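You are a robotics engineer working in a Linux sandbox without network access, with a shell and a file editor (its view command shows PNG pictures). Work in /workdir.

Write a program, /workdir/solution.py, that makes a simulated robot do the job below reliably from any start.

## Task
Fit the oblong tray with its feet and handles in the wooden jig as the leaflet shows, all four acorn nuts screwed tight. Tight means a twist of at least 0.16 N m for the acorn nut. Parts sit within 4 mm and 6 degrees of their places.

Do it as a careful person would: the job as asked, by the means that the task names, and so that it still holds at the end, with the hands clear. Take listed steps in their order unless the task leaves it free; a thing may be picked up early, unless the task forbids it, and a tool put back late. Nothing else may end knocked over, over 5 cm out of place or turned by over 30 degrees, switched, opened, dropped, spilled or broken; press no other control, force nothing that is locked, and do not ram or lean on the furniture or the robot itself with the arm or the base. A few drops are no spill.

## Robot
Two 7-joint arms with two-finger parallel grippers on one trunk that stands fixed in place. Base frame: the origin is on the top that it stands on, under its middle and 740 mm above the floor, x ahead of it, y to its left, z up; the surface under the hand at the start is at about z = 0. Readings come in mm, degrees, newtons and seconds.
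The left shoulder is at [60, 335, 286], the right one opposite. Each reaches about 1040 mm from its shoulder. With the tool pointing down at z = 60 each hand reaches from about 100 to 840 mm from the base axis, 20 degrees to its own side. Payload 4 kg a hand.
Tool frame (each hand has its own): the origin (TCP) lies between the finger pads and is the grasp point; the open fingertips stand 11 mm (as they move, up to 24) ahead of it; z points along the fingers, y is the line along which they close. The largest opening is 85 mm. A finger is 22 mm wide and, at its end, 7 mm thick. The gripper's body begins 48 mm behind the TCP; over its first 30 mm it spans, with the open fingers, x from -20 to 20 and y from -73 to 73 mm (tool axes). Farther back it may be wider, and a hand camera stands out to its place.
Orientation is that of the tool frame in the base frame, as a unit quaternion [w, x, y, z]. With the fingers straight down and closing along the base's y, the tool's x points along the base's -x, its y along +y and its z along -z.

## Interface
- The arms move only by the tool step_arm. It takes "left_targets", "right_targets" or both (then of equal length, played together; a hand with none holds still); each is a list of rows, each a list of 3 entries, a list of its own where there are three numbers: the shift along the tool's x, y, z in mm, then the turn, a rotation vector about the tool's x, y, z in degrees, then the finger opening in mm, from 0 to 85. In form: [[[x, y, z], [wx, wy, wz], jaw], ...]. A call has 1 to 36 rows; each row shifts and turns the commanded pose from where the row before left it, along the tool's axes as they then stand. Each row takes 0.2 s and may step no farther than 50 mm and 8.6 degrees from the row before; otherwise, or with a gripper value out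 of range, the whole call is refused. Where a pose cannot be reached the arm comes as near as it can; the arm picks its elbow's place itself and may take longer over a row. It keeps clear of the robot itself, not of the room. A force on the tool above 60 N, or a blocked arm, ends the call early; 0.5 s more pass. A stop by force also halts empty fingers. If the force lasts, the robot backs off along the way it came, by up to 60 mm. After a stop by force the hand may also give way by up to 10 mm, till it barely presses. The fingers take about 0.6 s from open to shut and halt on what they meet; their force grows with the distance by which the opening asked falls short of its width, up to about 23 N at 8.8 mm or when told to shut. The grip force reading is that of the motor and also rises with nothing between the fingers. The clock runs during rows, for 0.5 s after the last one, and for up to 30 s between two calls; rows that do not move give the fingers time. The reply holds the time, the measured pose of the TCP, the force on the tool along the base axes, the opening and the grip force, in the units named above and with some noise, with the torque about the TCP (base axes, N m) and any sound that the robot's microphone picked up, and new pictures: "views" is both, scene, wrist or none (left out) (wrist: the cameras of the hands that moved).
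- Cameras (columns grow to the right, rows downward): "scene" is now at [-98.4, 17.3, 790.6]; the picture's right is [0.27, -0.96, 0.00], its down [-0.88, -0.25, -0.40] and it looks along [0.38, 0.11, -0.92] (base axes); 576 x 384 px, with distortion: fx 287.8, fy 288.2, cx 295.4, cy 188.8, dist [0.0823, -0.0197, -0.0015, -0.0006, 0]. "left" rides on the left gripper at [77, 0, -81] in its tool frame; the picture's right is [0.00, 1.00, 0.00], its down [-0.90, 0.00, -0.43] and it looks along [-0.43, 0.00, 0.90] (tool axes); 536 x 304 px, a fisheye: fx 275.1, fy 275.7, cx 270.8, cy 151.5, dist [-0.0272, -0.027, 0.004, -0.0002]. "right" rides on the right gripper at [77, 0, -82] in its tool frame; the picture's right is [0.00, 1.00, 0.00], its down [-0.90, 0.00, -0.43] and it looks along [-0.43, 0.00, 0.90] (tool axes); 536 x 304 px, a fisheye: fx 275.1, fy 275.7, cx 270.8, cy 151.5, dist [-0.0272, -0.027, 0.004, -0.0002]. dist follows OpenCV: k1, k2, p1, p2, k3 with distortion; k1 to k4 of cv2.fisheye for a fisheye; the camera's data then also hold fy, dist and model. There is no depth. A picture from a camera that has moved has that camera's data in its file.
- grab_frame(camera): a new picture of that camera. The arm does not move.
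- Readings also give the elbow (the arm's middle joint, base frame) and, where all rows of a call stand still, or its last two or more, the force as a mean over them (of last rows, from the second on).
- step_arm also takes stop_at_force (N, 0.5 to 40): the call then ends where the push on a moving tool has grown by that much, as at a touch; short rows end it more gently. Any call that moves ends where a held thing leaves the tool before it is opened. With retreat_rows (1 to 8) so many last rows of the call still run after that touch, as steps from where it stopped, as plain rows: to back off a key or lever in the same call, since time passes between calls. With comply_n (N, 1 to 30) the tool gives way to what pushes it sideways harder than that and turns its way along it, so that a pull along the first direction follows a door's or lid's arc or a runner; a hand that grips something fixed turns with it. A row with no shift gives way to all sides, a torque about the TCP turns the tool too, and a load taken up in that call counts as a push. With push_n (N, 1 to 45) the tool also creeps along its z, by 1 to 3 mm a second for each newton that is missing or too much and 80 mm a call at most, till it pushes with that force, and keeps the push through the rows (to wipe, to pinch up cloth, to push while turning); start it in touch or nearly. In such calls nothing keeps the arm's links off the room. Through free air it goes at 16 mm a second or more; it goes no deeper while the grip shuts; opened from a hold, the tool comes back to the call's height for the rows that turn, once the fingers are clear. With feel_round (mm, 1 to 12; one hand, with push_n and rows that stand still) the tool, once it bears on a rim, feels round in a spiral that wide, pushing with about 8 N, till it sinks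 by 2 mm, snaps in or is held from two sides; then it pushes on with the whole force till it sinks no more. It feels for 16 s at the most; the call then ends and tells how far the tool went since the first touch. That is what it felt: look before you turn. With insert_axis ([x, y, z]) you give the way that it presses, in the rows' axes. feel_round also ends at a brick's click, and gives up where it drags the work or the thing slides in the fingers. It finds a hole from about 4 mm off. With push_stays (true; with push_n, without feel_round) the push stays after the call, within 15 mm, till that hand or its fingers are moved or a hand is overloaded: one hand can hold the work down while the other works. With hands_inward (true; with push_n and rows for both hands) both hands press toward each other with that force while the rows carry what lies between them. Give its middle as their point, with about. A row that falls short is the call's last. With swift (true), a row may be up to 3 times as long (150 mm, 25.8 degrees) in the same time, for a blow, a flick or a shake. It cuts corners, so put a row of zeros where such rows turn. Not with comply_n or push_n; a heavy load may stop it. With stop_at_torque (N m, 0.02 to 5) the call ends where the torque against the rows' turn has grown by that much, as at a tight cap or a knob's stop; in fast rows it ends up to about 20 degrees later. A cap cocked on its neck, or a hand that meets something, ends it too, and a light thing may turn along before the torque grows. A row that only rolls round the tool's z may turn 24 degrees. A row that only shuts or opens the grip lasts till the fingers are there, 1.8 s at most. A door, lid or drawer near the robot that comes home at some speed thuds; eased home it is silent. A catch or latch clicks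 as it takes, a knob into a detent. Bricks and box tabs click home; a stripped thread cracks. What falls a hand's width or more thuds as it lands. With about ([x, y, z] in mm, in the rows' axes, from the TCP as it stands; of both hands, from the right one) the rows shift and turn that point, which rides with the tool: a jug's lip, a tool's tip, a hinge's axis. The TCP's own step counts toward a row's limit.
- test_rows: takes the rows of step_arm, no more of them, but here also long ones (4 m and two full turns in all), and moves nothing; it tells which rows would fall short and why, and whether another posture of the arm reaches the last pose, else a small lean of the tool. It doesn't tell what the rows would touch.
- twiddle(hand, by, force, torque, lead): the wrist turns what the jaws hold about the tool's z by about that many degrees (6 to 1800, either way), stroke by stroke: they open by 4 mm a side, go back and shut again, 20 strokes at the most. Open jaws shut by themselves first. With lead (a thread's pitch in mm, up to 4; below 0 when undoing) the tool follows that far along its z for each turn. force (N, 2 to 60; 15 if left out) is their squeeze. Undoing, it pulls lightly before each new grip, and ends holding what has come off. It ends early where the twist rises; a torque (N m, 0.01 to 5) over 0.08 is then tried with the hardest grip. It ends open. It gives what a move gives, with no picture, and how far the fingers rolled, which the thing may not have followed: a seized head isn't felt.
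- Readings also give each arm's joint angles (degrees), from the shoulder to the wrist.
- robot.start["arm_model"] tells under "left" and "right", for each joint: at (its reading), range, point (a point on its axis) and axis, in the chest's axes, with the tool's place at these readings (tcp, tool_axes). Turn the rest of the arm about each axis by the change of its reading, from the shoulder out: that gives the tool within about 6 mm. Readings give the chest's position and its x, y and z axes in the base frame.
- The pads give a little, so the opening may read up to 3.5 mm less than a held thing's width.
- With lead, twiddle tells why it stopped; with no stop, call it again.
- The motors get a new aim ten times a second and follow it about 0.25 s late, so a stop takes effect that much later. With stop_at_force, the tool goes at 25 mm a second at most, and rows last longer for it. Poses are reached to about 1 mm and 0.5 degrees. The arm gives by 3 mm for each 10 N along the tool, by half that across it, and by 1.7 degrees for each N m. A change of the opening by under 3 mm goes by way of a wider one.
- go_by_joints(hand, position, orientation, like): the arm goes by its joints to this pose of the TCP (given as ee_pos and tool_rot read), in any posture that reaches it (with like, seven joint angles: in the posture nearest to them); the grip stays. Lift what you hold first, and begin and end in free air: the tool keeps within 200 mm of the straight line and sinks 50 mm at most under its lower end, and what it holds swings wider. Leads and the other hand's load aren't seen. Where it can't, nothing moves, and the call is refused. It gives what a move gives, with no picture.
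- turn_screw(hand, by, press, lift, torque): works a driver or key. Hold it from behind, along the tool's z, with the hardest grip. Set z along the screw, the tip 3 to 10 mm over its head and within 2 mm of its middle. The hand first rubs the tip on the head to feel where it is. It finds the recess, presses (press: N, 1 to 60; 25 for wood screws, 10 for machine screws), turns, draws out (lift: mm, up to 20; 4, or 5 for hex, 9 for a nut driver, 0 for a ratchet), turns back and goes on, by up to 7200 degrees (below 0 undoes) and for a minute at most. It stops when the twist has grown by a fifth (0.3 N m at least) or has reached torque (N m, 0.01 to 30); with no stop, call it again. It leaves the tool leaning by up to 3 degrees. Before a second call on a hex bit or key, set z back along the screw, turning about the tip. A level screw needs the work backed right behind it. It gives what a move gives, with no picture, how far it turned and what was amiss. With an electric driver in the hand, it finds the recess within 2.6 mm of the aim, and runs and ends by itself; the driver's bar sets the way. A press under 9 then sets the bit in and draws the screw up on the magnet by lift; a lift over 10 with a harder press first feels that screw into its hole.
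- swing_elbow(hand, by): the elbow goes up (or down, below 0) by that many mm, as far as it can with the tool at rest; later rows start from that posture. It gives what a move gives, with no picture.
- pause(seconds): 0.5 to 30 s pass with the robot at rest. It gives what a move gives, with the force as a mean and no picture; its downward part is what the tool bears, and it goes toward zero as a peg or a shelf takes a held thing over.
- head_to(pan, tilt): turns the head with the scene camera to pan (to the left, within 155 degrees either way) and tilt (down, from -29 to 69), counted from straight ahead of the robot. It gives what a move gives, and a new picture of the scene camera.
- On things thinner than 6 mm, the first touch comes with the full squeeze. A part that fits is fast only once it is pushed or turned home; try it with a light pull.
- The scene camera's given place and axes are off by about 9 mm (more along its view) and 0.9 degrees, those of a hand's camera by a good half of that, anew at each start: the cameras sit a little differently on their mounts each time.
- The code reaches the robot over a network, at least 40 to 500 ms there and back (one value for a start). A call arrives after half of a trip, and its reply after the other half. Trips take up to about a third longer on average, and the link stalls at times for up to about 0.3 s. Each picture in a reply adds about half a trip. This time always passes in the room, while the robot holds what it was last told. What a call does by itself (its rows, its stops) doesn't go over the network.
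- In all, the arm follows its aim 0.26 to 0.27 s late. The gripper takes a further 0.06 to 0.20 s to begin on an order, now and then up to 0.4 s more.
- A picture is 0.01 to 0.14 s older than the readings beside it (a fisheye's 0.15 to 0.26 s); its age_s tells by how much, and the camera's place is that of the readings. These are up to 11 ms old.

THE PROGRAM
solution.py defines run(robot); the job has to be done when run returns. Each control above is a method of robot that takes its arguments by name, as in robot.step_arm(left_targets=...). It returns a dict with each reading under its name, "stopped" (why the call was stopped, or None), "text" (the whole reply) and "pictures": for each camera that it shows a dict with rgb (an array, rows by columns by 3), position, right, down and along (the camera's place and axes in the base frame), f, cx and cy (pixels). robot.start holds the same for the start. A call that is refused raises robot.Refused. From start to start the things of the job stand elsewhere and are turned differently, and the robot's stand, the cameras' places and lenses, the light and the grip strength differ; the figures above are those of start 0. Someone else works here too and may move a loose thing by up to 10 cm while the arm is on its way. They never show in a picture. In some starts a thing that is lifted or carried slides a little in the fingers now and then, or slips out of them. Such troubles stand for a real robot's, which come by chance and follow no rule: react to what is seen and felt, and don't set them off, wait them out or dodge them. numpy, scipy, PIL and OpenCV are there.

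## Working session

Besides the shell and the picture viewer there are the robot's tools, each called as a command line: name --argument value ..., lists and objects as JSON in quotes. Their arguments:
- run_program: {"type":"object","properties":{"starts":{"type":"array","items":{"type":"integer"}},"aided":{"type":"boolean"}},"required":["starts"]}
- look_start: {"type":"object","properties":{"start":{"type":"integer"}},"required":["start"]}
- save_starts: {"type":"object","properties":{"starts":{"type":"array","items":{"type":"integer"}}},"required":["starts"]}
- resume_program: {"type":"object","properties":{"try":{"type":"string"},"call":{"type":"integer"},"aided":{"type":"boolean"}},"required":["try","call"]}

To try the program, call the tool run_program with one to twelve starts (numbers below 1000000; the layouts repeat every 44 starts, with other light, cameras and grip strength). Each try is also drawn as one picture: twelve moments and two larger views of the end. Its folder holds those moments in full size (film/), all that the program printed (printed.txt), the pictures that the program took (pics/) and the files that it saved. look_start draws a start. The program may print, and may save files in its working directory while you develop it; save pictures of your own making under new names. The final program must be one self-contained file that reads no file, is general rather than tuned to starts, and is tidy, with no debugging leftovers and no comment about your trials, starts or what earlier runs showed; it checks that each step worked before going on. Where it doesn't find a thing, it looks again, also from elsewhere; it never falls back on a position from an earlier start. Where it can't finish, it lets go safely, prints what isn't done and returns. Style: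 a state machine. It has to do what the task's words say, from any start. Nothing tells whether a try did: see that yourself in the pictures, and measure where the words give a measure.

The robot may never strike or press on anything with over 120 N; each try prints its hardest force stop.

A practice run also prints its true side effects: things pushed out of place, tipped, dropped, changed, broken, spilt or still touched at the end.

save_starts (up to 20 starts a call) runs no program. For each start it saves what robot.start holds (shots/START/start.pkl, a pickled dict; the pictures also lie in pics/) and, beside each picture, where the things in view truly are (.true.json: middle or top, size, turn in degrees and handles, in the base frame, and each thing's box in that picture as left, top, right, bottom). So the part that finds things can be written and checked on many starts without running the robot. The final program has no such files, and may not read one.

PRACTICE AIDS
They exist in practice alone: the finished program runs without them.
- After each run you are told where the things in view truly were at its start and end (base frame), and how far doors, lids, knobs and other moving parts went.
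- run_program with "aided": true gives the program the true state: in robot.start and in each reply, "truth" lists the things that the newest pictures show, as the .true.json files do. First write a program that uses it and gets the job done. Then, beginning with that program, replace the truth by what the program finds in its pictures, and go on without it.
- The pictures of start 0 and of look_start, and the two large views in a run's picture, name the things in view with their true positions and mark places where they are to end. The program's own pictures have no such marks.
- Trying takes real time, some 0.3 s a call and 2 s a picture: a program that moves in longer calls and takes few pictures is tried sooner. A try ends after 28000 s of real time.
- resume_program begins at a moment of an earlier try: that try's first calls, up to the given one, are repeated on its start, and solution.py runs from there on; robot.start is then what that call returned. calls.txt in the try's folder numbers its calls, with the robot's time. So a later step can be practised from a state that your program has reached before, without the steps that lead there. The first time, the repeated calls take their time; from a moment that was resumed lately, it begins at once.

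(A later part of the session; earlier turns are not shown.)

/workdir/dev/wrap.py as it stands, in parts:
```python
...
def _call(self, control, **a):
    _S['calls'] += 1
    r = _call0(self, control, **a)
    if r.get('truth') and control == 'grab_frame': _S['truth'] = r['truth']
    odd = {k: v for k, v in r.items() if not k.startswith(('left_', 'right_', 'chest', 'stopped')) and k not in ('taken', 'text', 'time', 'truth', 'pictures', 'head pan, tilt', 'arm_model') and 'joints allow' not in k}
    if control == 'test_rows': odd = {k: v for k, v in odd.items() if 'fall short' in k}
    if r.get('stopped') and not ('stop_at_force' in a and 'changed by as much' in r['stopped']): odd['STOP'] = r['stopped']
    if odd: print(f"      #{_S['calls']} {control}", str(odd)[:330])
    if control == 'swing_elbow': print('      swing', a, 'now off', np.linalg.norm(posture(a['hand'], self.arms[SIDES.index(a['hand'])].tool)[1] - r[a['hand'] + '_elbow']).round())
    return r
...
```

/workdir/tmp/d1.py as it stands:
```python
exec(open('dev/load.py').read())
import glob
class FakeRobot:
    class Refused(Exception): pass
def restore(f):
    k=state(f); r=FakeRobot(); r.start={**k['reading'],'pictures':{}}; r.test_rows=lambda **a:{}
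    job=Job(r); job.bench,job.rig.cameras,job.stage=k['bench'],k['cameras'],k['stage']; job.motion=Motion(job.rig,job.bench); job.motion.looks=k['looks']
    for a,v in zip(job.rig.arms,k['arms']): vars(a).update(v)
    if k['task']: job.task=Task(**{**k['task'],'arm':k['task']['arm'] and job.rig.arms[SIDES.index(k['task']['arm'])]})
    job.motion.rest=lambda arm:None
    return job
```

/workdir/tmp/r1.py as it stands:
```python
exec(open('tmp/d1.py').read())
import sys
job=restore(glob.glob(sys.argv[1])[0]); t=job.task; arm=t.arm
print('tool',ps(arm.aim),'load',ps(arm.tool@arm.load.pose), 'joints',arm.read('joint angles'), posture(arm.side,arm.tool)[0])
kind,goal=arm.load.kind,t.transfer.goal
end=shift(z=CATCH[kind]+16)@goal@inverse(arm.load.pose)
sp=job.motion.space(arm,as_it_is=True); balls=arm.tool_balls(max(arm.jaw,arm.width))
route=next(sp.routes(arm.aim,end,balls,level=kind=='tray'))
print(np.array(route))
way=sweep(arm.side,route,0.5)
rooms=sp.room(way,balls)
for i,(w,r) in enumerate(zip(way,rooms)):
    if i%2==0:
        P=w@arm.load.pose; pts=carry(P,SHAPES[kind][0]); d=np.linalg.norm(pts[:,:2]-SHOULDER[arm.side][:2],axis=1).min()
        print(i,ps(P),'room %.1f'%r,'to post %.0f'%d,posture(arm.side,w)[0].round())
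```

```bash
cd /workdir && sed -i "s/and 'joints allow' not in k}/and 'joints allow' not in k and 'so far' not in k}/" dev/wrap.py; cat > tmp/lg.sh <<'E'
#!/bin/bash
# lg.sh RUN FROM TO : log lines between sim times
awk -v a=$2 -v b=$3 '/^\[[0-9]+s/{t=substr($1,2)+0} t>=a && t<=b' /workdir/runs/$1/log.txt | sed -E "s/, 'hardest press[^}]*so far': '[0-9]+ N'//; s/, 'stops so far': [0-9]+//" | grep -v "^ *#[0-9]* [a-z_]* {'\(hardest press of base, trunk or arm so far': '[0-9]* N'\|stops so far': [0-9]*\)}$" | grep -v "swing {" | cut -c1-${4:-250}
E
chmod +x tmp/lg.sh; tmp/lg.sh 027_start7 150 600; python3 tmp/r1.py 'runs/027_start7/state_04*_carry*' | head -12
```

```text
[151s #106 cpu17] choose
      plan foot (415.2 -121.6 0.0 y-4.5 t0.0) q1.30 -> foot 2: right cost 0.3 skew 0.2 goal (702.3 -33.0 11.0 y-90.0 t0.0)
[151s #107 cpu17] approach
      spot L22 handle q0.74 (403 -32 0) err[-1.4 -0.8 -0.7 y0.3 T0 z0] | foot q1.30 (415 -121 0) err[-0.0 -1.4 -0.5 y-1.0 T0 z0] | foot q0.21 (332 -2 0) err[0.8 -2.0 -0.5 y0.1 T0 z0] | nut q0.29 (312 -78 0) err[0.8 -0.5 -0.5 y0.0 T0 z0]
[157s #111 cpu18] grasp
      fit grasp L23 foot (414.7 -123.0 0.0 y-5.7 t0.0) m0.84 s0.64 d[-0.3 -1.6  0.   0.   0.   0.3] err[-0.3 -1.0 -0.5 y-0.7 T0 z0]
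[166s #118 cpu18] carry
      #120 step_arm {'STOP': 'stopped in row 8 (right hand): the held thing left the tool; the commanded pose is now the measured one'}
the foot has slipped out of the fingers
[168s #120 cpu18] recover
[172s #122 cpu18] choose
      plan foot (331.6 -1.6 0.0 y53.5 t0.0) q0.87 -> foot 2: right cost 0.3 skew 0.2 goal (702.3 -33.0 11.0 y90.0 t0.0)
[172s #123 cpu19] approach
      spot L24 handle q0.90 (404 -32 0) err[0.1 -1.4 -0.7 y0.4 T0 z0] | foot q1.17 (331 -1 0) err[0.0 -1.3 -0.5 y-4.1 T0 z0] | nut q1.33 (311 -78 0) err[0.2 -1.1 -0.5 y0.0 T0 z0]
[176s #127 cpu19] grasp
      fit grasp L25 foot (331.7 -1.2 0.0 y52.1 t0.0) m0.98 s0.49 d[0.7 0.2 0.  0.  0.  3.1] err[-0.3 -1.2 -0.5 y-0.9 T0 z0]
[185s #134 cpu19] carry
      fit has_slid L26 foot (702.1 -33.5 30.3 y90.3 t0.9) m0.90 s0.48 d[-0.4  0.1 -2.5  0.8  0.2  0.4] err[0.3 -0.9 0.8 y-0.7 T0 z30]
[191s #139 cpu19] seat
      HELD foot  err[0.6 -0.6 3.2 y-1.1 T0 z30] w 22.4 22.4
      lowered: off goal [ 0.   0.3  8.   0.  -0.3  0.3] F[-0.1, -0.7, -0.9] w22.4 touch
      lowered: off goal [-0.   0.   2.9 -0.2  0.1 -0.4] F[1.2, 0.4, 1.4] w22.4 touch
      lowered: off goal [-0.1 -0.1  2.9 -0.   0.2 -0.1] F[0.5, -0.7, 0.7] w22.4 touch
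[215s #150 cpu19] carry
      fit has_slid L28 foot (700.5 -33.7 33.9 y90.1 t0.9) m0.92 s0.48 d[ 0.  -0.4 -1.7  0.7  0.7 -0.3] err[0.7 -2.0 1.4 y0.1 T0 z33]
[218s #154 cpu20] seat
      HELD foot  err[0.4 -1.3 3.1 y0.4 T0 z33] w 22.4 22.4
      lowered: off goal [ 0.7 -0.2  2.6 -0.  -0.2 -0.2] F[-0.2, 0.1, 0.2] w22.4 touch
      lowered: off goal [ 0.3 -0.1  2.6  0.2  0.2  0.1] F[-0.3, 0.8, 1.2] w22.4 touch
      lowered: off goal [ 0.1 -0.2  2.9  0.  -0.  -0. ] F[1.1, -0.4, 1.4] w22.4 touch
the foot 2 does not go in
[244s #165 cpu20] recover
[247s #167 cpu20] carry
      fit has_slid L30 foot (366.8 121.1 22.4 y90.1 t1.9) m0.92 s0.50 d[-0.8  0.7 -2.5  1.7  0.6 -0.1] err[-0.0 -0.7 -0.1 y0.1 T0 z22]
[250s #171 cpu20] set_down
      HELD foot  err[0.5 -0.7 2.5 y0.1 T0 z22] w 22.4 22.4
      lowered: off goal [ 0.2  0.3  2.5  0.  -0.3  0.1] F[0.8, -0.5, 0.8] w22.4 touch
[260s #177 cpu20] choose
      plan foot (368.2 120.3 0.0 y90.0 t0.0) q0.55 -> foot 2: right cost 0.2 skew 0.2 goal (702.3 -33.0 11.0 y90.0 t0.0)
[260s #178 cpu20] approach
      spot L32 handle q0.43 (404 -33 0) err[0.1 -2.5 -0.7 y0.6 T0 z0] | foot q1.12 (367 120 0) err[0.4 -0.8 -0.5 y-2.8 T0 z0] | nut q0.74 (378 275 0) err[0.2 -1.0 -0.5 y-0.0 T0 z0] | nut q1.32 (444 182 0) err[0.1 -0.4 -0.5 y0.0 T0 z0]
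[263s #182 cpu21] grasp
      fit grasp L33 foot (367.3 119.8 0.0 y89.8 t0.0) m0.91 s0.49 d[-0.1 -0.3  0.   0.   0.   2.6] err[0.3 -1.2 -0.5 y-0.2 T0 z0]
[273s #189 cpu21] carry
      #191 step_arm {'STOP': 'stopped in row 8 (right hand): the held thing left the tool; the commanded pose is now the measured one'}
the foot has slipped out of the fingers
[275s #191 cpu21] recover
[278s #193 cpu21] choose
[278s #193 cpu21] find
      spot L34 handle q0.46 (404 -32 0) err[0.4 -0.8 -0.7 y-0.3 T0 z0] | foot q0.66 (413 -120 0) err[-0.3 -0.7 -0.5 y-3.0 T0 z0] | foot q0.90 (183 -43 0) err[0.0 -1.0 -0.5 y0.7 T0 z0] | nut q0.97 (312 -78 0) err[0.6 -1.0 -0.5 y0.0 T0 z0] | nut q1.06 
[283s #197 cpu22] choose
      plan foot (412.7 -119.7 0.0 y-7.0 t0.0) q0.66 -> foot 2: right cost 0.3 skew 0.2 goal (702.3 -33.0 11.0 y90.0 t0.0)
[283s #198 cpu22] approach
      spot L35 handle q0.78 (404 -33 0) err[0.1 -1.7 -0.7 y0.4 T0 z0] | foot q1.25 (414 -120 0) err[0.5 -1.5 -0.5 y-0.5 T0 z0] | nut q1.10 (311 -78 0) err[-0.2 -1.1 -0.5 y0.0 T0 z0]
[288s #202 cpu23] grasp
      fit grasp L36 foot (415.6 -121.7 0.0 y-3.9 t0.0) m0.87 s0.52 d[ 2.1 -1.2  0.   0.   0.   0.5] err[0.6 -1.7 -0.5 y-0.9 T1 z0]
[298s #209 cpu23] carry
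      fit has_slid L37 foot (702.0 -35.0 35.7 y90.0 t1.4) m0.87 s0.53 d[-1.1 -0.6  0.6  0.  -1.3 -0.1] err[-0.6 0.0 0.2 y-1.0 T1 z35]
[303s #213 cpu23] seat
      HELD foot  err[1.0 0.7 -0.5 y-0.9 T1 z35] w 22.7 22.7
      lowered: off goal [ 0.8  0.4  0.1  0.  -0.1 -0.1] F[0.2, 1.0, 1.2] w22.7 touch
[312s #219 cpu23] release
      fit shows L39 foot (702.4 -33.4 11.0 y-0.2 t0.0) m0.68 s1.00 d[ 0.1 -0.4  0.   0.   0.  -0.2] err[0.4 -0.4 -0.5 y-0.2 T0 z11]
[317s #223 cpu23] choose
      plan foot (183.0 -43.0 0.0 y-9.3 t0.0) q0.90 -> foot 3: right cost 0.6 skew 0.2 goal (498.3 71.0 11.0 y-90.0 t0.0)
[317s #224 cpu24] approach
      spot L40 foot q1.26 (183 -43 0) err[0.1 -1.0 -0.5 y1.9 T0 z0] | nut q1.07 (312 -78 0) err[0.8 -0.7 -0.5 y0.0 T0 z0]
[324s #229 cpu24] grasp
      fit grasp L41 foot (183.1 -43.2 0.0 y-9.1 t0.0) m0.81 s0.54 d[ 0.  -0.3  0.   0.   0.  -1.1] err[0.1 -1.2 -0.5 y0.9 T0 z0]
[333s #236 cpu24] carry
      fit has_slid L42 foot (497.0 72.5 33.3 y-89.6 t0.9) m0.86 s0.61 d[ 1.  -0.8 -0.  -0.1  0.9  0.1] err[0.4 -1.5 -0.2 y0.4 T0 z33]
[339s #240 cpu24] seat
      HELD foot  err[-1.0 -0.7 -0.2 y0.3 T0 z33] w 22.6 22.6
      lowered: off goal [ 1.2  0.2  6.5 -0.  -0.  -0.2] F[1.5, 0.6, -0.2] w22.6 touch
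      lowered: off goal [-0.8  0.4 -0.8  0.1  0.1  0. ] F[-1.4, 1.0, 1.4] w22.6 touch
[353s #248 cpu24] release
      fit shows L44 foot (498.6 70.4 11.0 y-1.1 t0.0) m0.69 s1.00 d[ 0.3 -0.6  0.   0.   0.  -1.1] err[0.6 -1.6 -0.5 y-1.1 T0 z11]
[357s #252 cpu24] choose
[357s #252 cpu24] find
      spot L45 handle q0.48 (671 -100 0) err[0.4 0.2 -0.7 y1.0 T0 z0] | handle q0.13 (406 -32 0) err[1.8 -0.8 -0.7 y-1.2 T0 z0] | foot q0.73 (370 119 0) err[1.0 -0.3 -0.5 y-1.3 T0 z0] | nut q0.97 (443 181 0) err[-0.5 -0.9 -0.5 y0.0 T0 z0] | nut q0.59
[362s #256 cpu25] choose
      plan foot (370.0 118.7 0.0 y8.7 t0.0) q0.73 -> foot 4: right cost 0.0 skew 0.0 goal (498.3 -33.0 11.0 y0.0 t0.0)
[362s #257 cpu25] approach
      spot L46 foot q1.16 (370 119 0) err[0.7 -0.4 -0.5 y-0.2 T0 z0] | foot-lying q0.09 (381 12 11) err[26.2 -125.1 -12.6 y28.2 T0 z0] | nut q0.60 (444 181 0) err[0.2 -1.1 -0.5 y0.0 T0 z0]
[367s #261 cpu26] grasp
      fit grasp L47 foot (368.6 119.4 0.0 y10.7 t0.0) m0.81 s0.49 d[-1.1  0.8  0.   0.   0.   0.9] err[0.6 -1.6 -0.5 y-0.3 T0 z0]
[377s #268 cpu26] carry
      fit has_slid L48 foot (497.4 -32.2 32.7 y3.2 t1.1) m0.70 s0.49 d[-0.  -0.1  0.4 -0.3  0.8  3.2] err[0.9 -1.1 0.2 y-1.8 T0 z32]
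[381s #272 cpu26] seat
      HELD foot  err[0.7 -1.2 -0.1 y-4.9 T0 z33] w 22.7 22.7
      lowered: off goal [ 0.  -1.3  6.9 -0.4 -0.2  0.2] F[0.8, -0.4, 0.0] w22.7 touch
      lowered: off goal [-0.2  0.1  6.2  0.3  0.3 -0.3] F[-0.2, 0.6, 0.1] w22.7 touch
      lowered: off goal [-0.1  0.1  6.3 -0.1 -0.   0.2] F[-0.5, 1.5, 0.5] w22.7 touch
[405s #283 cpu26] carry
      fit has_slid L50 foot (499.3 -34.1 33.6 y3.9 t1.1) m0.75 s0.49 d[-0.2 -0.1  0.3 -0.5  1.1  3.7] err[0.7 -0.8 0.1 y-1.1 T0 z34]
[408s #287 cpu26] seat
      HELD foot  err[0.4 -1.0 -0.2 y-4.8 T0 z34] w 22.7 22.7
      lowered: off goal [-0.5  0.5  6.9 -0.1 -0.   0.2] F[-0.3, -0.7, 1.5] w22.7 touch
      lowered: off goal [-0.1  0.4  6.4  0.4  0.1 -0.3] F[0.8, 0.1, 0.6] w22.7 touch
      lowered: off goal [-0.1 -0.1  6.7 -0.3 -0.1 -0.2] F[0.9, -0.4, 0.6] w22.7 touch
the foot 4 does not go in
[431s #298 cpu26] recover
[434s #300 cpu26] carry
      #302 step_arm {'STOP': 'stopped in row 1 (right hand): the held thing left the tool; the commanded pose is now the measured one'}
the foot has slipped out of the fingers
[435s #302 cpu26] recover
[438s #304 cpu26] choose
[438s #304 cpu26] find
      spot L52 handle q0.22 (404 -34 0) err[-0.5 -3.4 -0.7 y0.0 T0 z0] | foot q0.66 (377 78 0) err[0.1 -0.6 -0.5 y0.8 T0 z0] | nut q0.59 (148 77 0) err[0.6 -0.8 -0.5 y-0.0 T0 z0] | nut q1.19 (444 181 0) err[0.1 -1.2 -0.5 y0.0 T0 z0]
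[441s #308 cpu27] choose
      plan foot (377.1 78.4 0.0 y55.8 t0.0) q0.66 -> foot 4: right cost 0.1 skew 0.0 goal (498.3 -33.0 11.0 y90.0 t0.0)
[441s #309 cpu28] approach
      spot L53 handle q0.10 (404 -35 0) err[0.0 -4.2 -0.7 y0.2 T0 z0] | foot q1.30 (377 78 0) err[-0.0 -0.9 -0.5 y0.7 T0 z0]
[445s #313 cpu28] grasp
      fit grasp L54 foot (377.5 77.9 0.0 y56.4 t0.0) m0.86 s0.50 d[ 0.5 -0.2  0.   0.   0.   0.7] err[0.5 -1.1 -0.5 y1.4 T0 z0]
[454s #320 cpu28] carry
      fit has_slid L55 foot (497.9 -32.4 34.8 y89.0 t0.8) m0.88 s0.50 d[-0.4  0.2  0.3 -0.5 -0.6 -0.8] err[0.7 -0.2 0.3 y-0.0 T0 z35]
[458s #324 cpu28] seat
      HELD foot  err[1.3 -0.5 0.1 y0.8 T0 z35] w 22.7 22.7
      lowered: off goal [ 0.4 -0.   0.1  0.1 -0.1 -0.2] F[0.0, 0.4, 1.1] w22.7 touch
[467s #330 cpu28] release
      fit shows L57 foot (498.1 -33.8 11.0 y0.1 t0.0) m0.68 s1.00 d[-0.2 -0.7  0.   0.   0.   0.1] err[0.1 -1.8 -0.5 y1.1 T0 z11]
[471s #334 cpu28] choose
[471s #334 cpu28] inspect
      fit shows L58 foot (702.4 70.7 11.0 y-0.1 t0.0) m0.92 s1.00 d[ 0.1 -0.4  0.   0.   0.  -0.1] err[0.4 -0.3 -0.5 y-0.1 T0 z11]
      fit shows L58 foot (702.4 -34.3 11.0 y0.0 t0.0) m0.79 s1.00 d[ 0.1 -1.3  0.   0.   0.   0. ] err[0.4 -1.3 -0.5 y0.0 T0 z11]
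      fit shows L58 foot (498.1 70.2 11.0 y-0.5 t0.0) m0.96 s1.00 d[-0.1 -0.8  0.   0.   0.  -0.5] err[0.1 -1.8 -0.5 y-0.5 T0 z11]
      fit shows L58 foot (497.6 -33.9 11.0 y0.0 t0.0) m0.98 s1.00 d[-0.8 -0.9  0.   0.   0.   0. ] err[-0.4 -1.9 -0.5 y1.0 T0 z11]
      spot L58 handle q0.59 (405 -32 0) err[1.1 -0.9 -0.7 y0.3 T0 z0] | nut-lying q0.32 (637 -97 12) err[312.1 -17.6 -3.1 y-0.0 T0 z0] | nut-lying q0.16 (701 -102 12) err[268.8 -275.3 -3.1 y-0.0 T0 z0] | nut q0.29 (443 181 0) err[-0.5 -0.6 -0.5 y0.0 
[474s #338 cpu29] choose
      plan handle (673.1 -100.8 0.0 y89.8 t0.0) q0.78 -> None: right cost 0.2 skew 0.0 goal (336.0 120.0 0.0 y90.0 t0.0)
[474s #339 cpu29] approach
      spot L59 handle q1.32 (671 -101 0) err[0.2 -0.7 -0.7 y-0.1 T0 z0]
[480s #343 cpu29] grasp
      fit grasp L60 handle (670.9 -101.0 0.0 y89.8 t0.0) m0.89 s0.57 d[-0.3 -0.2  0.   0.   0.  -0.1] err[-0.1 -1.0 -0.7 y-0.2 T1 z0]
[489s #350 cpu29] carry
      fit has_slid L61 handle (335.4 118.9 22.1 y89.4 t2.3) m0.92 s0.65 d[-0.5 -2.2 -3.6 -2.2  0.7 -0.4] err[-0.3 -1.2 -2.6 y-0.6 T4 z22]
[494s #354 cpu30] set_down
      HELD handle  err[-0.3 -1.2 -2.5 y-0.6 T4 z22] w 12.5 12.5
      lowered: off goal [ 0.2  0.2 -1.1  0.   0.1  0.3] F[0.1, 0.5, -1.8] w12.5 touch
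[504s #360 cpu30] choose
      plan handle (404.1 -32.7 0.0 y27.4 t0.0) q0.78 -> None: right cost 0.3 skew 0.0 goal (240.0 248.0 0.0 y45.0 t0.0)
[504s #361 cpu30] approach
      spot L63 handle q1.38 (404 -32 0) err[-0.0 -1.3 -0.7 y0.2 T0 z0] | nut q1.03 (311 -78 0) err[0.0 -0.9 -0.5 y0.0 T0 z0]
[509s #365 cpu30] grasp
      fit grasp L64 handle (404.1 -32.0 0.0 y27.1 t0.0) m0.93 s0.59 d[ 0.1  0.3  0.   0.   0.  -0. ] err[-0.9 -1.0 -1.7 y0.1 T1 z0]
[518s #372 cpu30] carry
      fit has_slid L65 handle (242.5 249.4 24.9 y44.5 t0.8) m0.93 s0.60 d[-0.1  0.1 -0.4  0.4  0.6 -0.2] err[-0.2 -0.7 -1.8 y-0.5 T2 z25]
[524s #377 cpu31] set_down
      HELD handle  err[-0.4 -0.5 -1.4 y-0.3 T2 z25] w 12.2 12.2
      lowered: off goal [-1.7 -1.2  0.1 -0.  -0.4  0.2] F[0.8, -1.1, 0.1] w12.2 touch
[534s #383 cpu31] choose
[534s #383 cpu31] find
      fit search L67 tray (936.5 142.9 0.0 y137.9 t0.0) m0.83 s1.00 d[-7.5  6.9  0.   0.   0.  -2.1] err[-0.5 -0.1 -0.4 y-0.1 T0 z0]
[546s #389 cpu31] choose
      plan tray (936.5 142.9 0.0 y137.9 t0.0) q1.00 -> tray: right cost 1.6 skew 0.6 goal (600.3 19.0 43.0 y-180.0 t0.0)
[551s #392 cpu31] approach
      fit approach L68 tray (938.1 144.6 0.0 y137.5 t0.0) m0.58 s0.67 d[ 1.6  1.7  0.   0.   0.  -0.4] err[1.1 1.6 -0.4 y-0.5 T0 z0]
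[557s #396 cpu31] grasp
[566s #401 cpu31] carry
      #403 step_arm {'the right upper arm leant on something, up to 60 N': '', 'STOP': 'stopped in row 18 (right hand): the arm was blocked (upper arm on something outside); the commanded pose is now the measured one'}
the right arm was stopped on its way: stopped in row 18 (right hand): the arm was blocked (upper arm on something outside); the commanded pose is now the measured one
[571s #403 cpu31] recover
      #404 swing_elbow {'the right upper arm leant on something, up to 15 N': ''}
[578s #406 cpu31] carry
[584s #409 cpu31] set_down
      lowered: off goal [-0.5 -1.6 -1.2 -0.2 -0.1 -0.1] F[-0.5, 0.1, -2.6] w2.4 touch
[594s #413 cpu31] choose
[594s #413 cpu31] find
      fit search L69 tray (785.6 279.2 0.0 y134.4 t0.0) m0.81 s0.87 d[ 1.6 -0.8  0.   0.   0.  -5.6] err[-0.4 -0.8 -0.4 y-0.6 T0 z0]
tool [711.6  209.68  40.31] yaw 128.82 tilt 145.69 load [785.26 279.22  15.28] yaw 134.31 tilt 0.90 joints [3.1, 58.4, -33.1, 87.4, 86.7, 49.4, 144.5] [ 21.83  52.77   0.    88.26  61.78  28.61 153.73]
[[-21.79 533.41  40.31 -26.89  33.16  -8.82]
 [-21.79 533.41  96.47 -26.89  33.16  -8.82]
 [ -4.55 598.18 101.6  181.73  32.35  -8.98]
 [ -4.55 598.18 101.6  181.73  32.35  -8.98]]
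0 [785.68 278.91  14.62] yaw 134.25 tilt 0.81 room 13.8 to post 577 [ 22.  53.   0.  88.  61.  29. 154.]
2 [785.68 278.91  52.06] yaw 134.25 tilt 0.81 room 51.3 to post 577 [ 22.  49.   0.  88.  55.  31. 162.]
4 [777.5  295.75  70.85] yaw 138.01 tilt 0.80 room 70.1 to post 567 [ 22.  47.   0.  87.  52.  34. 162.]
6 [758.33 327.31  70.97] yaw 145.54 tilt 0.77 room 70.3 to post 544 [ 21.  47.   0.  86.  51.  38. 158.]
8 [735.76 355.65  71.1 ] yaw 153.07 tilt 0.74 room 70.4 to post 521 [ 20.  48.   0.  86.  49.  42. 153.]
10 [710.25 380.37  71.22] yaw 160.59 tilt 0.72 room 70.6 to post 496 [ 20.  48.   0.  85.  48.  46. 149.]
12 [682.3  401.12  71.34] yaw 168.12 tilt 0.69 room 70.8 to post 471 [ 19.  48.   0.  85.  46.  50. 144.]
```

```bash
cd /workdir && tmp/lg.sh 027_start5 120 480 230
```

```text
[127s #82 cpu14] grasp
      fit grasp L18 foot (397.6 -91.2 0.0 y54.2 t0.0) m0.29 s0.51 d[-0.5 -1.9  0.   0.   0.   3.6] err[-1.4 -1.2 -0.5 y4.2 T0 z0]
[138s #89 cpu14] carry
      #91 step_arm {'STOP': 'stopped in row 7 (right hand): the held thing left the tool; the commanded pose is now the measured one'}
the foot has slipped out of the fingers
[140s #91 cpu14] recover
[144s #93 cpu14] choose
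      plan foot (324.5 -161.9 0.0 y1.1 t0.0) q0.75 -> foot 1: right cost 0.3 skew 0.2 goal (446.9 -82.1 11.0 y-0.0 t0.0)
[144s #94 cpu15] approach
      spot L19 handle q1.06 (320 -68 0) err[-0.5 -0.2 -0.7 y-0.4 T0 z0] | handle q0.32 (172 -167 0) err[-0.4 -0.2 -0.7 y0.2 T0 z0] | foot q1.28 (324 -162 0) err[-0.7 -0.3 -0.5 y-0.4 T0 z0] | nut q1.02 (245 -61 0) err[-1.4 -0.6 -0.
[150s #99 cpu16] grasp
      fit grasp L20 foot (324.4 -163.7 0.0 y2.8 t0.0) m0.85 s0.55 d[ 0.1 -1.4  0.   0.   0.   0.2] err[-0.6 -0.7 -0.5 y-0.2 T0 z0]
[161s #106 cpu16] carry
      fit has_slid L21 foot (446.6 -80.2 35.8 y0.9 t0.7) m0.68 s0.58 d[ 0.4 -0.5  0.6 -0.4 -0.2  0.9] err[-0.6 -0.9 0.3 y0.9 T0 z35]
[166s #110 cpu16] seat
      HELD foot  err[-0.9 -0.6 -0.2 y-0.0 T0 z35] w 22.5 22.5
      lowered: off goal [-0.4 -0.6  5.4  0.3 -0.1 -0.1] F[-0.1, 1.2, -1.9] w22.5 touch
      lowered: off goal [ 0.  -0.8  0.  -0.5  0.2  0.2] F[0.4, 1.2, 0.6] w22.5 touch
[182s #118 cpu16] release
      fit shows L23 foot (444.6 -83.1 11.0 y178.9 t0.0) m0.51 s1.00 d[-2.3 -1.   0.   0.   0.  -1.1] err[-3.4 -1.1 -0.5 y-1.1 T0 z11]
[186s #122 cpu16] choose
      plan foot (397.1 -92.4 0.0 y37.3 t0.0) q0.69 -> foot 2: right cost 1.5 skew 0.7 goal (446.9 21.9 11.0 y-0.0 t0.0)
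[186s #123 cpu17] approach
      spot L24 handle q1.39 (320 -68 0) err[-1.1 0.4 -0.7 y-0.4 T0 z0] | foot q1.16 (397 -92 0) err[-1.3 0.1 -0.5 y-0.3 T0 z0]
[195s #127 cpu18] choose
      plan foot (211.5 60.6 0.0 y-11.0 t0.0) q0.81 -> foot 2: right cost 0.3 skew 0.0 goal (446.9 21.9 11.0 y-0.0 t0.0)
[195s #128 cpu18] approach
      spot L25 foot q1.25 (211 61 0) err[-0.9 0.6 -0.5 y0.4 T0 z0] | foot q0.95 (131 54 0) err[-0.6 -0.3 -0.5 y-1.3 T0 z0] | nut q1.07 (245 -60 0) err[-0.7 -0.3 -0.5 y-0.0 T0 z0] | nut q1.38 (151 9 0) err[-1.2 -0.4 -0.5 y-0.0 T0 z
[203s #133 cpu19] grasp
      fit grasp L26 foot (211.6 61.9 0.0 y-11.7 t0.0) m0.91 s0.47 d[ 0.5  1.3  0.   0.   0.  -0.1] err[-0.4 -0.1 -0.5 y0.3 T0 z0]
[213s #140 cpu19] carry
      fit has_slid L27 foot (445.5 21.4 30.4 y-0.5 t0.7) m0.91 s0.47 d[-0.1 -0.   0.1  0.  -0.8 -0.4] err[-0.8 0.4 -0.1 y-0.5 T0 z30]
[218s #144 cpu19] seat
      HELD foot  err[-0.4 0.4 -0.2 y-0.1 T0 z30] w 22.7 22.7
      lowered: off goal [ 0.6  0.5  5.5  0.   0.1 -0.1] F[0.3, -0.1, -0.9] w22.7 touch
      lowered: off goal [ 1.   0.3 -0.1 -0.1 -0.2  0.5] F[0.7, -0.3, 1.2] w22.7 touch
[234s #152 cpu19] release
      fit shows L29 foot (447.3 21.9 11.0 y179.2 t0.0) m0.64 s1.00 d[ 0.3  0.   0.   0.   0.  -0.8] err[-0.7 -0.1 -0.5 y-0.8 T0 z11]
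[239s #156 cpu19] choose
      plan foot (396.7 -91.9 0.0 y47.7 t0.0) q1.16 -> foot 3: right cost 0.8 skew 0.0 goal (650.9 -82.1 11.0 y-0.0 t0.0)
[239s #157 cpu20] approach
      spot L30 handle q1.40 (320 -68 0) err[-0.8 0.4 -0.7 y-0.4 T0 z0] | foot q1.17 (397 -92 0) err[-1.0 -0.0 -0.5 y-0.2 T0 z0]
[244s #161 cpu20] grasp
      fit grasp L31 foot (396.8 -91.3 0.0 y48.8 t0.0) m0.76 s0.48 d[-0.3  0.7  0.   0.   0.   1. ] err[-1.2 -0.3 -0.5 y0.8 T0 z0]
[254s #168 cpu20] carry
      #170 step_arm {'STOP': 'stopped in row 20 (right hand): the held thing left the tool; the commanded pose is now the measured one'}
the foot has slipped out of the fingers
[260s #170 cpu20] recover
[264s #172 cpu20] choose
      plan foot (131.4 53.7 0.0 y9.7 t0.0) q0.95 -> foot 3: right cost 1.3 skew 0.2 goal (650.9 -82.1 11.0 y-90.0 t0.0)
[264s #173 cpu21] approach
      spot L32 foot q1.13 (132 54 0) err[-0.3 -0.3 -0.5 y-0.3 T0 z0] | nut q1.04 (151 9 0) err[-1.4 -0.2 -0.5 y-0.0 T0 z0]
[270s #177 cpu21] grasp
      fit grasp L33 foot (128.9 52.9 0.0 y10.5 t0.0) m0.64 s0.60 d[-2.8 -0.7  0.   0.   0.  -0.2] err[-1.1 -0.1 -0.5 y-0.5 T0 z0]
[280s #184 cpu21] carry
      fit has_slid L34 foot (653.0 -83.7 40.4 y-89.0 t2.4) m0.58 s0.52 d[-0.7 -0.3  2.4  0.9  2.4  1.4] err[-0.1 -0.2 0.9 y1.0 T1 z40]
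[286s #188 cpu21] seat
      HELD foot  err[-0.0 0.4 -1.6 y-0.4 T1 z40] w 22.9 22.9
      lowered: off goal [ 2.7 -1.4 27.2  0.3 -0.4 -0.2] F[1.5, 0.0, 1.4] w22.9 touch
      lowered: off goal [ 0.9 -2.  27.1  0.3  0.1 -0.1] F[0.4, 0.7, 1.1] w22.9 touch
[292s #193 cpu21] carry
      fit has_slid L36 foot (649.2 -80.3 39.2 y-90.6 t2.7) m0.75 s0.52 d[-1.2 -1.2  3.5 -0.6  2.6 -1.1] err[-0.8 -0.1 -0.3 y-2.6 T2 z39]
the foot has slid in the fingers
[295s #197 cpu21] recover
[299s #199 cpu21] carry
      fit has_slid L37 foot (464.4 120.1 25.5 y-87.6 t0.8) m0.98 s0.51 d[ 0.4 -0.3  0.4 -0.2  0.6  2.3] err[-0.3 -0.8 1.0 y0.4 T2 z24]
[304s #204 cpu22] set_down
      HELD foot  err[-0.9 -0.5 0.6 y-1.9 T2 z24] w 22.9 22.9
      lowered: off goal [-0.4  0.4  0.9  0.   0.1 -0. ] F[0.0, -0.9, 0.2] w22.9 touch
[315s #210 cpu22] choose
      plan foot (463.6 120.4 0.0 y-90.0 t0.0) q0.55 -> foot 3: right cost 0.8 skew 0.0 goal (650.9 -82.1 11.0 y-90.0 t0.0)
[315s #211 cpu22] approach
      spot L39 foot q1.37 (462 119 0) err[-0.5 -0.2 -0.5 y-1.5 T0 z0] | nut q0.94 (547 133 0) err[-0.6 -0.2 -0.5 y0.0 T0 z0] | nut q0.18 (383 157 0) err[-1.8 0.3 -0.5 y0.0 T0 z0]
[319s #215 cpu23] grasp
      fit grasp L40 foot (462.2 117.4 0.0 y-88.4 t0.0) m0.90 s0.50 d[-0.3 -1.4  0.   0.   0.   1.1] err[-0.8 -0.6 -0.5 y-0.4 T0 z0]
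[329s #222 cpu23] carry
      fit has_slid L41 foot (663.5 -83.4 40.9 y-96.7 t10.3) m0.44 s0.55 d[  9.3  -0.7   2.8  -0.9 -10.2  -6.5] err[4.3 -0.9 1.0 y-6.7 T1 z39]
[334s #226 cpu23] seat
      HELD foot  err[-0.8 -0.8 -1.5 y-0.2 T1 z39] w 22.6 22.6
      lowered: off goal [ 2.1 -1.4 27.4  0.1 -0.5 -0.3] F[0.4, 1.5, 2.4] w22.6 touch
      lowered: off goal [ 1.4 -1.3 27.5  0.  -0.1 -0.3] F[0.8, 0.0, 1.4] w22.6 touch
[340s #231 cpu23] carry
      fit has_slid L43 foot (655.0 -80.4 41.3 y-92.1 t1.2) m0.51 s0.52 d[ 3.3 -0.1  4.2 -0.5  1.1 -2.3] err[2.4 -0.1 2.8 y-2.1 T1 z39]
[344s #235 cpu23] seat
      HELD foot  err[-1.3 -0.2 -1.4 y0.1 T1 z39] w 22.6 22.6
      lowered: off goal [-0.4  1.7 26.4 -0.2  0.3  0.1] F[-1.3, -0.3, 2.2] w22.6 touch
      lowered: off goal [-0.   1.8 26.4 -0.2  0.2  0.1] F[0.0, 0.2, 1.3] w22.6 touch
the foot 3 does not go in
[350s #240 cpu23] recover
[353s #242 cpu23] carry
      fit has_slid L45 foot (462.4 122.3 24.4 y-89.4 t1.4) m0.88 s0.48 d[-0.1  0.1  2.  -0.2  1.2  0.5] err[-1.1 -0.6 -0.1 y0.6 T1 z24]
[356s #246 cpu23] set_down
      HELD foot  err[-1.5 -0.8 -2.2 y0.1 T1 z24] w 22.6 22.6
      lowered: off goal [-0.5 -0.6 -1.3  0.  -0.2  0.1] F[0.2, 1.2, 0.0] w22.6 touch
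[367s #252 cpu23] choose
      plan foot (463.5 119.4 0.0 y-90.0 t0.0) q0.55 -> foot 3: right cost 0.8 skew 0.0 goal (650.9 -82.1 11.0 y-90.0 t0.0)
[367s #253 cpu24] approach
      spot L47 foot q1.31 (463 119 0) err[-0.9 -0.9 -0.5 y-0.3 T0 z0] | nut q0.94 (547 133 0) err[-0.7 -0.2 -0.5 y0.0 T0 z0] | nut q0.14 (383 157 0) err[-1.7 0.4 -0.5 y0.0 T0 z0]
[371s #257 cpu24] grasp
      fit grasp L48 foot (463.3 118.1 0.0 y-90.1 t0.0) m0.91 s0.49 d[ 0.1 -1.   0.   0.   0.   0.2] err[-0.7 0.1 -0.5 y-0.1 T0 z0]
[381s #264 cpu24] carry
      fit has_slid L49 foot (662.9 -81.0 45.6 y-87.0 t1.7) m0.37 s0.52 d[ 9.1  0.3  7.2  0.5 -1.4  3.2] err[7.2 -0.1 6.1 y3.0 T1 z39]
[386s #268 cpu24] seat
      HELD foot  err[-1.5 -0.1 -1.2 y-0.1 T1 z39] w 22.4 22.4
      lowered: off goal [ 2.4  0.8 27.1 -0.3  0.  -0.1] F[-0.4, -0.3, 0.4] w22.4 touch
      lowered: off goal [ 1.9  0.5 27.3 -0.3 -0.1 -0.1] F[-0.2, 0.8, 0.6] w22.4 touch
[392s #273 cpu24] carry
      fit has_slid L51 foot (651.0 -80.8 39.0 y-90.2 t0.9) m0.52 s0.49 d[-0.  -0.   1.2 -0.6  1.2 -0.3] err[-0.7 -0.7 0.5 y-0.2 T1 z39]
[395s #277 cpu24] seat
      HELD foot  err[-0.8 -0.3 -0.7 y0.1 T1 z39] w 22.4 22.4
      lowered: off goal [-0.5  0.5 27.   0.3  0.1  0.1] F[0.9, 0.6, 0.1] w22.4 touch
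      lowered: off goal [-1.2  0.5 27.1  0.3  0.1  0.1] F[-0.4, 0.0, 0.8] w22.4 touch
the foot 3 does not go in
[401s #282 cpu24] recover
[404s #284 cpu25] carry
      fit has_slid L53 foot (460.1 118.8 27.3 y-89.8 t1.4) m0.91 s0.48 d[-0.1 -0.2  1.5 -0.2  1.2  0. ] err[-0.4 -1.0 0.8 y0.2 T1 z27]
[408s #288 cpu25] set_down
      HELD foot  err[-0.7 -0.9 -0.7 y0.1 T1 z27] w 22.4 22.4
      lowered: off goal [ 1.3  1.9 -0.6 -0.1  0.1  0.1] F[0.7, -0.4, 1.0] w22.4 touch
[418s #294 cpu25] choose
      plan foot (465.3 121.9 0.0 y-90.0 t0.0) q0.55 -> foot 3: right cost 0.8 skew 0.0 goal (650.9 -82.1 11.0 y-90.0 t0.0)
[418s #295 cpu25] approach
      spot L55 foot q1.31 (465 122 0) err[-0.9 -0.0 -0.5 y0.0 T0 z0] | nut q1.06 (547 133 0) err[-0.6 -0.2 -0.5 y-0.0 T0 z0] | nut q0.24 (383 157 0) err[-2.0 0.3 -0.5 y0.0 T0 z0]
[423s #299 cpu26] grasp
      fit grasp L56 foot (465.7 122.5 0.0 y-90.3 t0.0) m0.92 s0.50 d[ 0.6  0.6  0.   0.   0.  -0.3] err[-1.3 -0.5 -0.5 y-0.3 T0 z0]
[433s #306 cpu26] carry
      fit has_slid L57 foot (662.3 -82.3 40.4 y-96.4 t13.8) m0.30 s0.60 d[ 11.2  -1.1   3.2  -1.3 -13.5  -6.2] err[4.7 -1.5 0.2 y-6.4 T1 z39]
[437s #310 cpu26] seat
      HELD foot  err[-1.0 -0.4 -2.3 y-0.1 T1 z39] w 22.8 22.8
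      lowered: off goal [ 0.2  0.7 26.3  0.  -0.  -0.2] F[0.1, 0.0, 1.0] w22.8 touch
      lowered: off goal [-0.1  0.7 26.3  0.  -0.  -0.2] F[0.6, 0.1, 1.8] w22.8 touch
[444s #315 cpu26] carry
      fit has_slid L59 foot (649.7 -81.4 38.8 y-90.1 t1.1) m0.59 s0.47 d[-0.6  0.   2.9 -0.5  1.2 -0.3] err[-0.8 -0.3 0.3 y-0.1 T1 z39]
[446s #319 cpu26] seat
      HELD foot  err[-0.7 -0.5 -3.6 y0.2 T1 z39] w 22.8 22.8
      lowered: off goal [-0.5  0.1 25.3  0.2 -0.1  0.3] F[-0.4, 1.8, 1.3] w22.8 touch
      lowered: off goal [-1.   0.1 25.3 -0.3 -0.   0.3] F[0.9, 0.6, 0.7] w22.8 touch
the foot 3 does not go in
[453s #324 cpu26] recover
[456s #326 cpu26] carry
      fit has_slid L61 foot (464.0 118.8 26.1 y-89.4 t0.9) m0.86 s0.48 d[ 0.4 -0.   3.4 -0.4  0.9  0.6] err[-0.6 -0.1 0.6 y0.6 T1 z25]
[459s #330 cpu26] set_down
      HELD foot  err[-0.6 -0.1 0.6 y0.6 T1 z25] w 22.8 22.8
      lowered: off goal [ 1.2  1.7  1.   0.1 -0.2  0. ] F[0.0, 0.8, -2.0] w22.8 touch
[470s #336 cpu26] choose
not done: foot 3, foot 4, tray, handle 1, handle 2, nut 1, nut 2, nut 3, nut 4
END 474s calls 338 looks 63 cpu 26 mishaps 6
```

```bash
cd /workdir && tmp/lg.sh 027_start2 100 420 230 | grep -v "HELD\|lowered\|fit shows\|has_slid\|fit grasp"| head -90
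```

```text
[139s #79 cpu14] choose
      plan foot (270.3 -130.6 0.0 y43.5 t0.0) q0.78 -> foot 1: right cost 0.6 skew 0.2 goal (327.5 152.4 11.0 y90.0 t0.0)
[139s #80 cpu15] approach
      spot L17 foot q1.13 (153 -173 0) err[-0.9 0.4 -0.5 y-1.0 T0 z0] | foot q1.01 (270 -131 0) err[-0.9 -0.4 -0.5 y-2.7 T0 z0] | nut q1.31 (279 -207 0) err[-0.2 -0.2 -0.5 y-0.0 T0 z0] | nut q0.57 (211 -230 0) err[-0.8 0.5 -0.5 y-
[159s #85 cpu15] grasp
[172s #92 cpu15] carry
[177s #96 cpu15] seat
[194s #104 cpu15] release
[200s #108 cpu16] choose
      plan foot (153.1 -172.6 0.0 y17.0 t0.0) q1.13 -> foot 2: left cost 0.2 skew 0.2 goal (431.5 152.5 11.0 y0.0 t0.0)
[207s #111 cpu16] approach
      spot L22 foot q1.27 (153 -172 0) err[-1.2 0.7 -0.5 y-0.5 T0 z0] | nut q1.25 (216 -289 0) err[-0.8 -0.5 -0.5 y0.0 T0 z0] | nut q1.38 (211 -231 0) err[-0.8 0.4 -0.5 y-0.0 T0 z0]
[214s #115 cpu17] grasp
[227s #122 cpu17] carry
[233s #126 cpu17] seat
[251s #134 cpu17] release
[256s #138 cpu17] choose
      plan foot (352.1 -306.8 0.0 y50.1 t0.0) q0.74 -> foot 3: left cost 0.8 skew 0.6 goal (327.5 -51.6 11.0 y90.0 t0.0)
[256s #139 cpu18] approach
      spot L27 handle q0.74 (458 -186 0) err[-0.7 0.5 -0.7 y0.8 T0 z0] | foot q1.04 (352 -308 0) err[0.2 0.4 -0.5 y2.2 T0 z0] | nut q1.24 (421 -381 0) err[0.1 0.3 -0.5 y0.0 T0 z0]
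[265s #143 cpu18] grasp
[278s #150 cpu18] carry
[283s #154 cpu18] seat
[301s #162 cpu18] release
[306s #166 cpu18] choose
[306s #166 cpu18] find
      spot L32 foot q0.86 (147 -339 0) err[-0.9 1.2 -0.5 y-0.5 T0 z0] | nut q0.86 (211 -230 0) err[-0.8 1.2 -0.5 y0.0 T0 z0] | nut q1.14 (216 -289 0) err[-1.1 0.2 -0.5 y0.0 T0 z0]
[313s #171 cpu19] choose
      plan foot (147.1 -338.8 0.0 y66.5 t0.0) q0.86 -> foot 4: left cost 0.7 skew 0.6 goal (431.5 -51.5 11.0 y90.0 t0.0)
[313s #172 cpu19] approach
      spot L33 foot q0.50 (147 -339 0) err[-1.1 0.7 -0.5 y1.0 T0 z0] | nut q0.87 (216 -289 0) err[-1.3 -0.2 -0.5 y0.0 T0 z0] | nut q0.69 (210 -230 0) err[-1.5 1.1 -0.5 y-0.0 T0 z0]
[319s #176 cpu20] choose
[319s #176 cpu20] find
      spot L34 foot q0.73 (147 -339 0) err[-0.5 1.0 -0.5 y-1.5 T0 z0] | nut q0.58 (212 -231 0) err[-0.4 -0.2 -0.5 y0.0 T0 z0] | nut-lying q0.72 (222 -284 12) err[-4.6 -6.0 -3.1 y-0.0 T0 z0]
[333s #182 cpu20] choose
      plan foot (147.5 -339.0 0.0 y65.5 t0.0) q0.73 -> foot 4: left cost 0.7 skew 0.6 goal (431.5 -51.5 11.0 y90.0 t0.0)
[340s #185 cpu20] approach
      spot L35 nut q1.29 (210 -229 0) err[-1.7 1.8 -0.5 y-0.0 T0 z0] | nut q1.36 (215 -289 0) err[-1.8 0.4 -0.5 y0.0 T0 z0] | foot q0.31 (147 -339 0) err[-1.3 0.9 -0.5 y0.5 T0 z0]
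[349s #189 cpu21] choose
[349s #189 cpu21] find
      spot L36 foot q1.08 (147 -339 0) err[-0.9 0.7 -0.5 y0.8 T0 z0] | nut q0.65 (419 -380 0) err[-2.2 1.3 -0.5 y0.0 T0 z0] | nut q1.24 (217 -290 0) err[-0.4 -1.0 -0.5 y0.0 T0 z0] | nut q0.84 (279 -207 0) err[0.3 -0.5 -0.5 y-0.0 T
[358s #193 cpu22] choose
      plan foot (147.1 -339.3 0.0 y-22.2 t0.0) q1.08 -> foot 4: left cost 0.8 skew 0.6 goal (431.5 -51.5 11.0 y0.0 t0.0)
[358s #194 cpu22] approach
      spot L37 foot q0.51 (147 -339 0) err[-0.9 1.0 -0.5 y0.8 T0 z0] | nut q0.85 (216 -289 0) err[-1.1 0.1 -0.5 y0.0 T0 z0] | nut q0.64 (210 -230 0) err[-1.5 1.4 -0.5 y-0.0 T0 z0]
[367s #198 cpu22] choose
[367s #198 cpu22] find
      spot L38 foot q0.66 (148 -339 0) err[-0.5 0.7 -0.5 y5.8 T0 z0] | nut q0.51 (420 -380 0) err[-1.4 0.6 -0.5 y0.0 T0 z0] | nut q0.27 (279 -207 0) err[-0.2 0.1 -0.5 y-0.0 T0 z0] | nut q0.39 (217 -288 0) err[-0.1 0.5 -0.5 y0.0 T0
[380s #204 cpu23] choose
      plan foot (147.5 -339.3 0.0 y-17.2 t0.0) q0.66 -> foot 4: left cost 0.7 skew 0.6 goal (431.5 -51.5 11.0 y0.0 t0.0)
[386s #207 cpu23] approach
      spot L39 nut q1.28 (210 -229 0) err[-1.6 1.7 -0.5 y-0.0 T0 z0] | nut q1.22 (216 -289 0) err[-1.5 -0.0 -0.5 y0.0 T0 z0] | foot q0.35 (147 -339 0) err[-1.2 0.7 -0.5 y0.5 T0 z0]
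[394s #211 cpu24] choose
[394s #211 cpu24] find
      spot L40 nut q0.36 (148 -340 0) err[-68.6 -51.0 -0.5 y0.0 T0 z0] | nut q0.71 (212 -231 0) err[0.2 0.2 -0.5 y-0.0 T0 z0] | nut q0.65 (279 -207 0) err[0.2 -0.0 -0.5 y-0.0 T0 z0] | nut q0.84 (216 -289 0) err[-0.6 0.1 -0.5 y0.0 
      spot L41 foot q0.48 (147 -339 0) err[-1.2 1.1 -0.5 y-35.2 T0 z0] | nut q0.67 (211 -231 0) err[-0.6 0.4 -0.5 y0.0 T0 z0] | nut q0.62 (216 -289 0) err[-1.1 -0.0 -0.5 y0.0 T0 z0] | nut q0.63 (278 -207 0) err[-0.9 -0.3 -0.5 y-0.
      fit search L42 tray (390.4 422.3 0.0 y137.6 t0.0) m0.96 s0.87 d[ 6.4  6.3  0.   0.   0.  -2.4] err[5.4 -0.7 -0.4 y-1.4 T0 z0]
      spot L42 handle q0.17 (453 -183 0) err[-5.7 3.7 -0.7 y-0.4 T0 z0] | handle q0.14 (491 -41 0) err[-4.8 -0.8 -0.7 y-0.2 T0 z0] | foot q0.13 (143 -332 0) err[-4.8 8.1 -0.5 y-4.0 T0 z0] | nut q0.21 (412 -371 0) err[-8.6 10.2 -0.
      spot L43 foot q0.74 (147 -339 0) err[-0.9 1.2 -0.5 y-0.9 T0 z0] | nut q0.51 (420 -380 0) err[-1.0 0.8 -0.5 y0.0 T0 z0] | nut q0.78 (217 -289 0) err[-0.3 0.2 -0.5 y0.0 T0 z0] | nut q0.81 (212 -230 0) err[-0.2 0.8 -0.5 y0.0 T0
```

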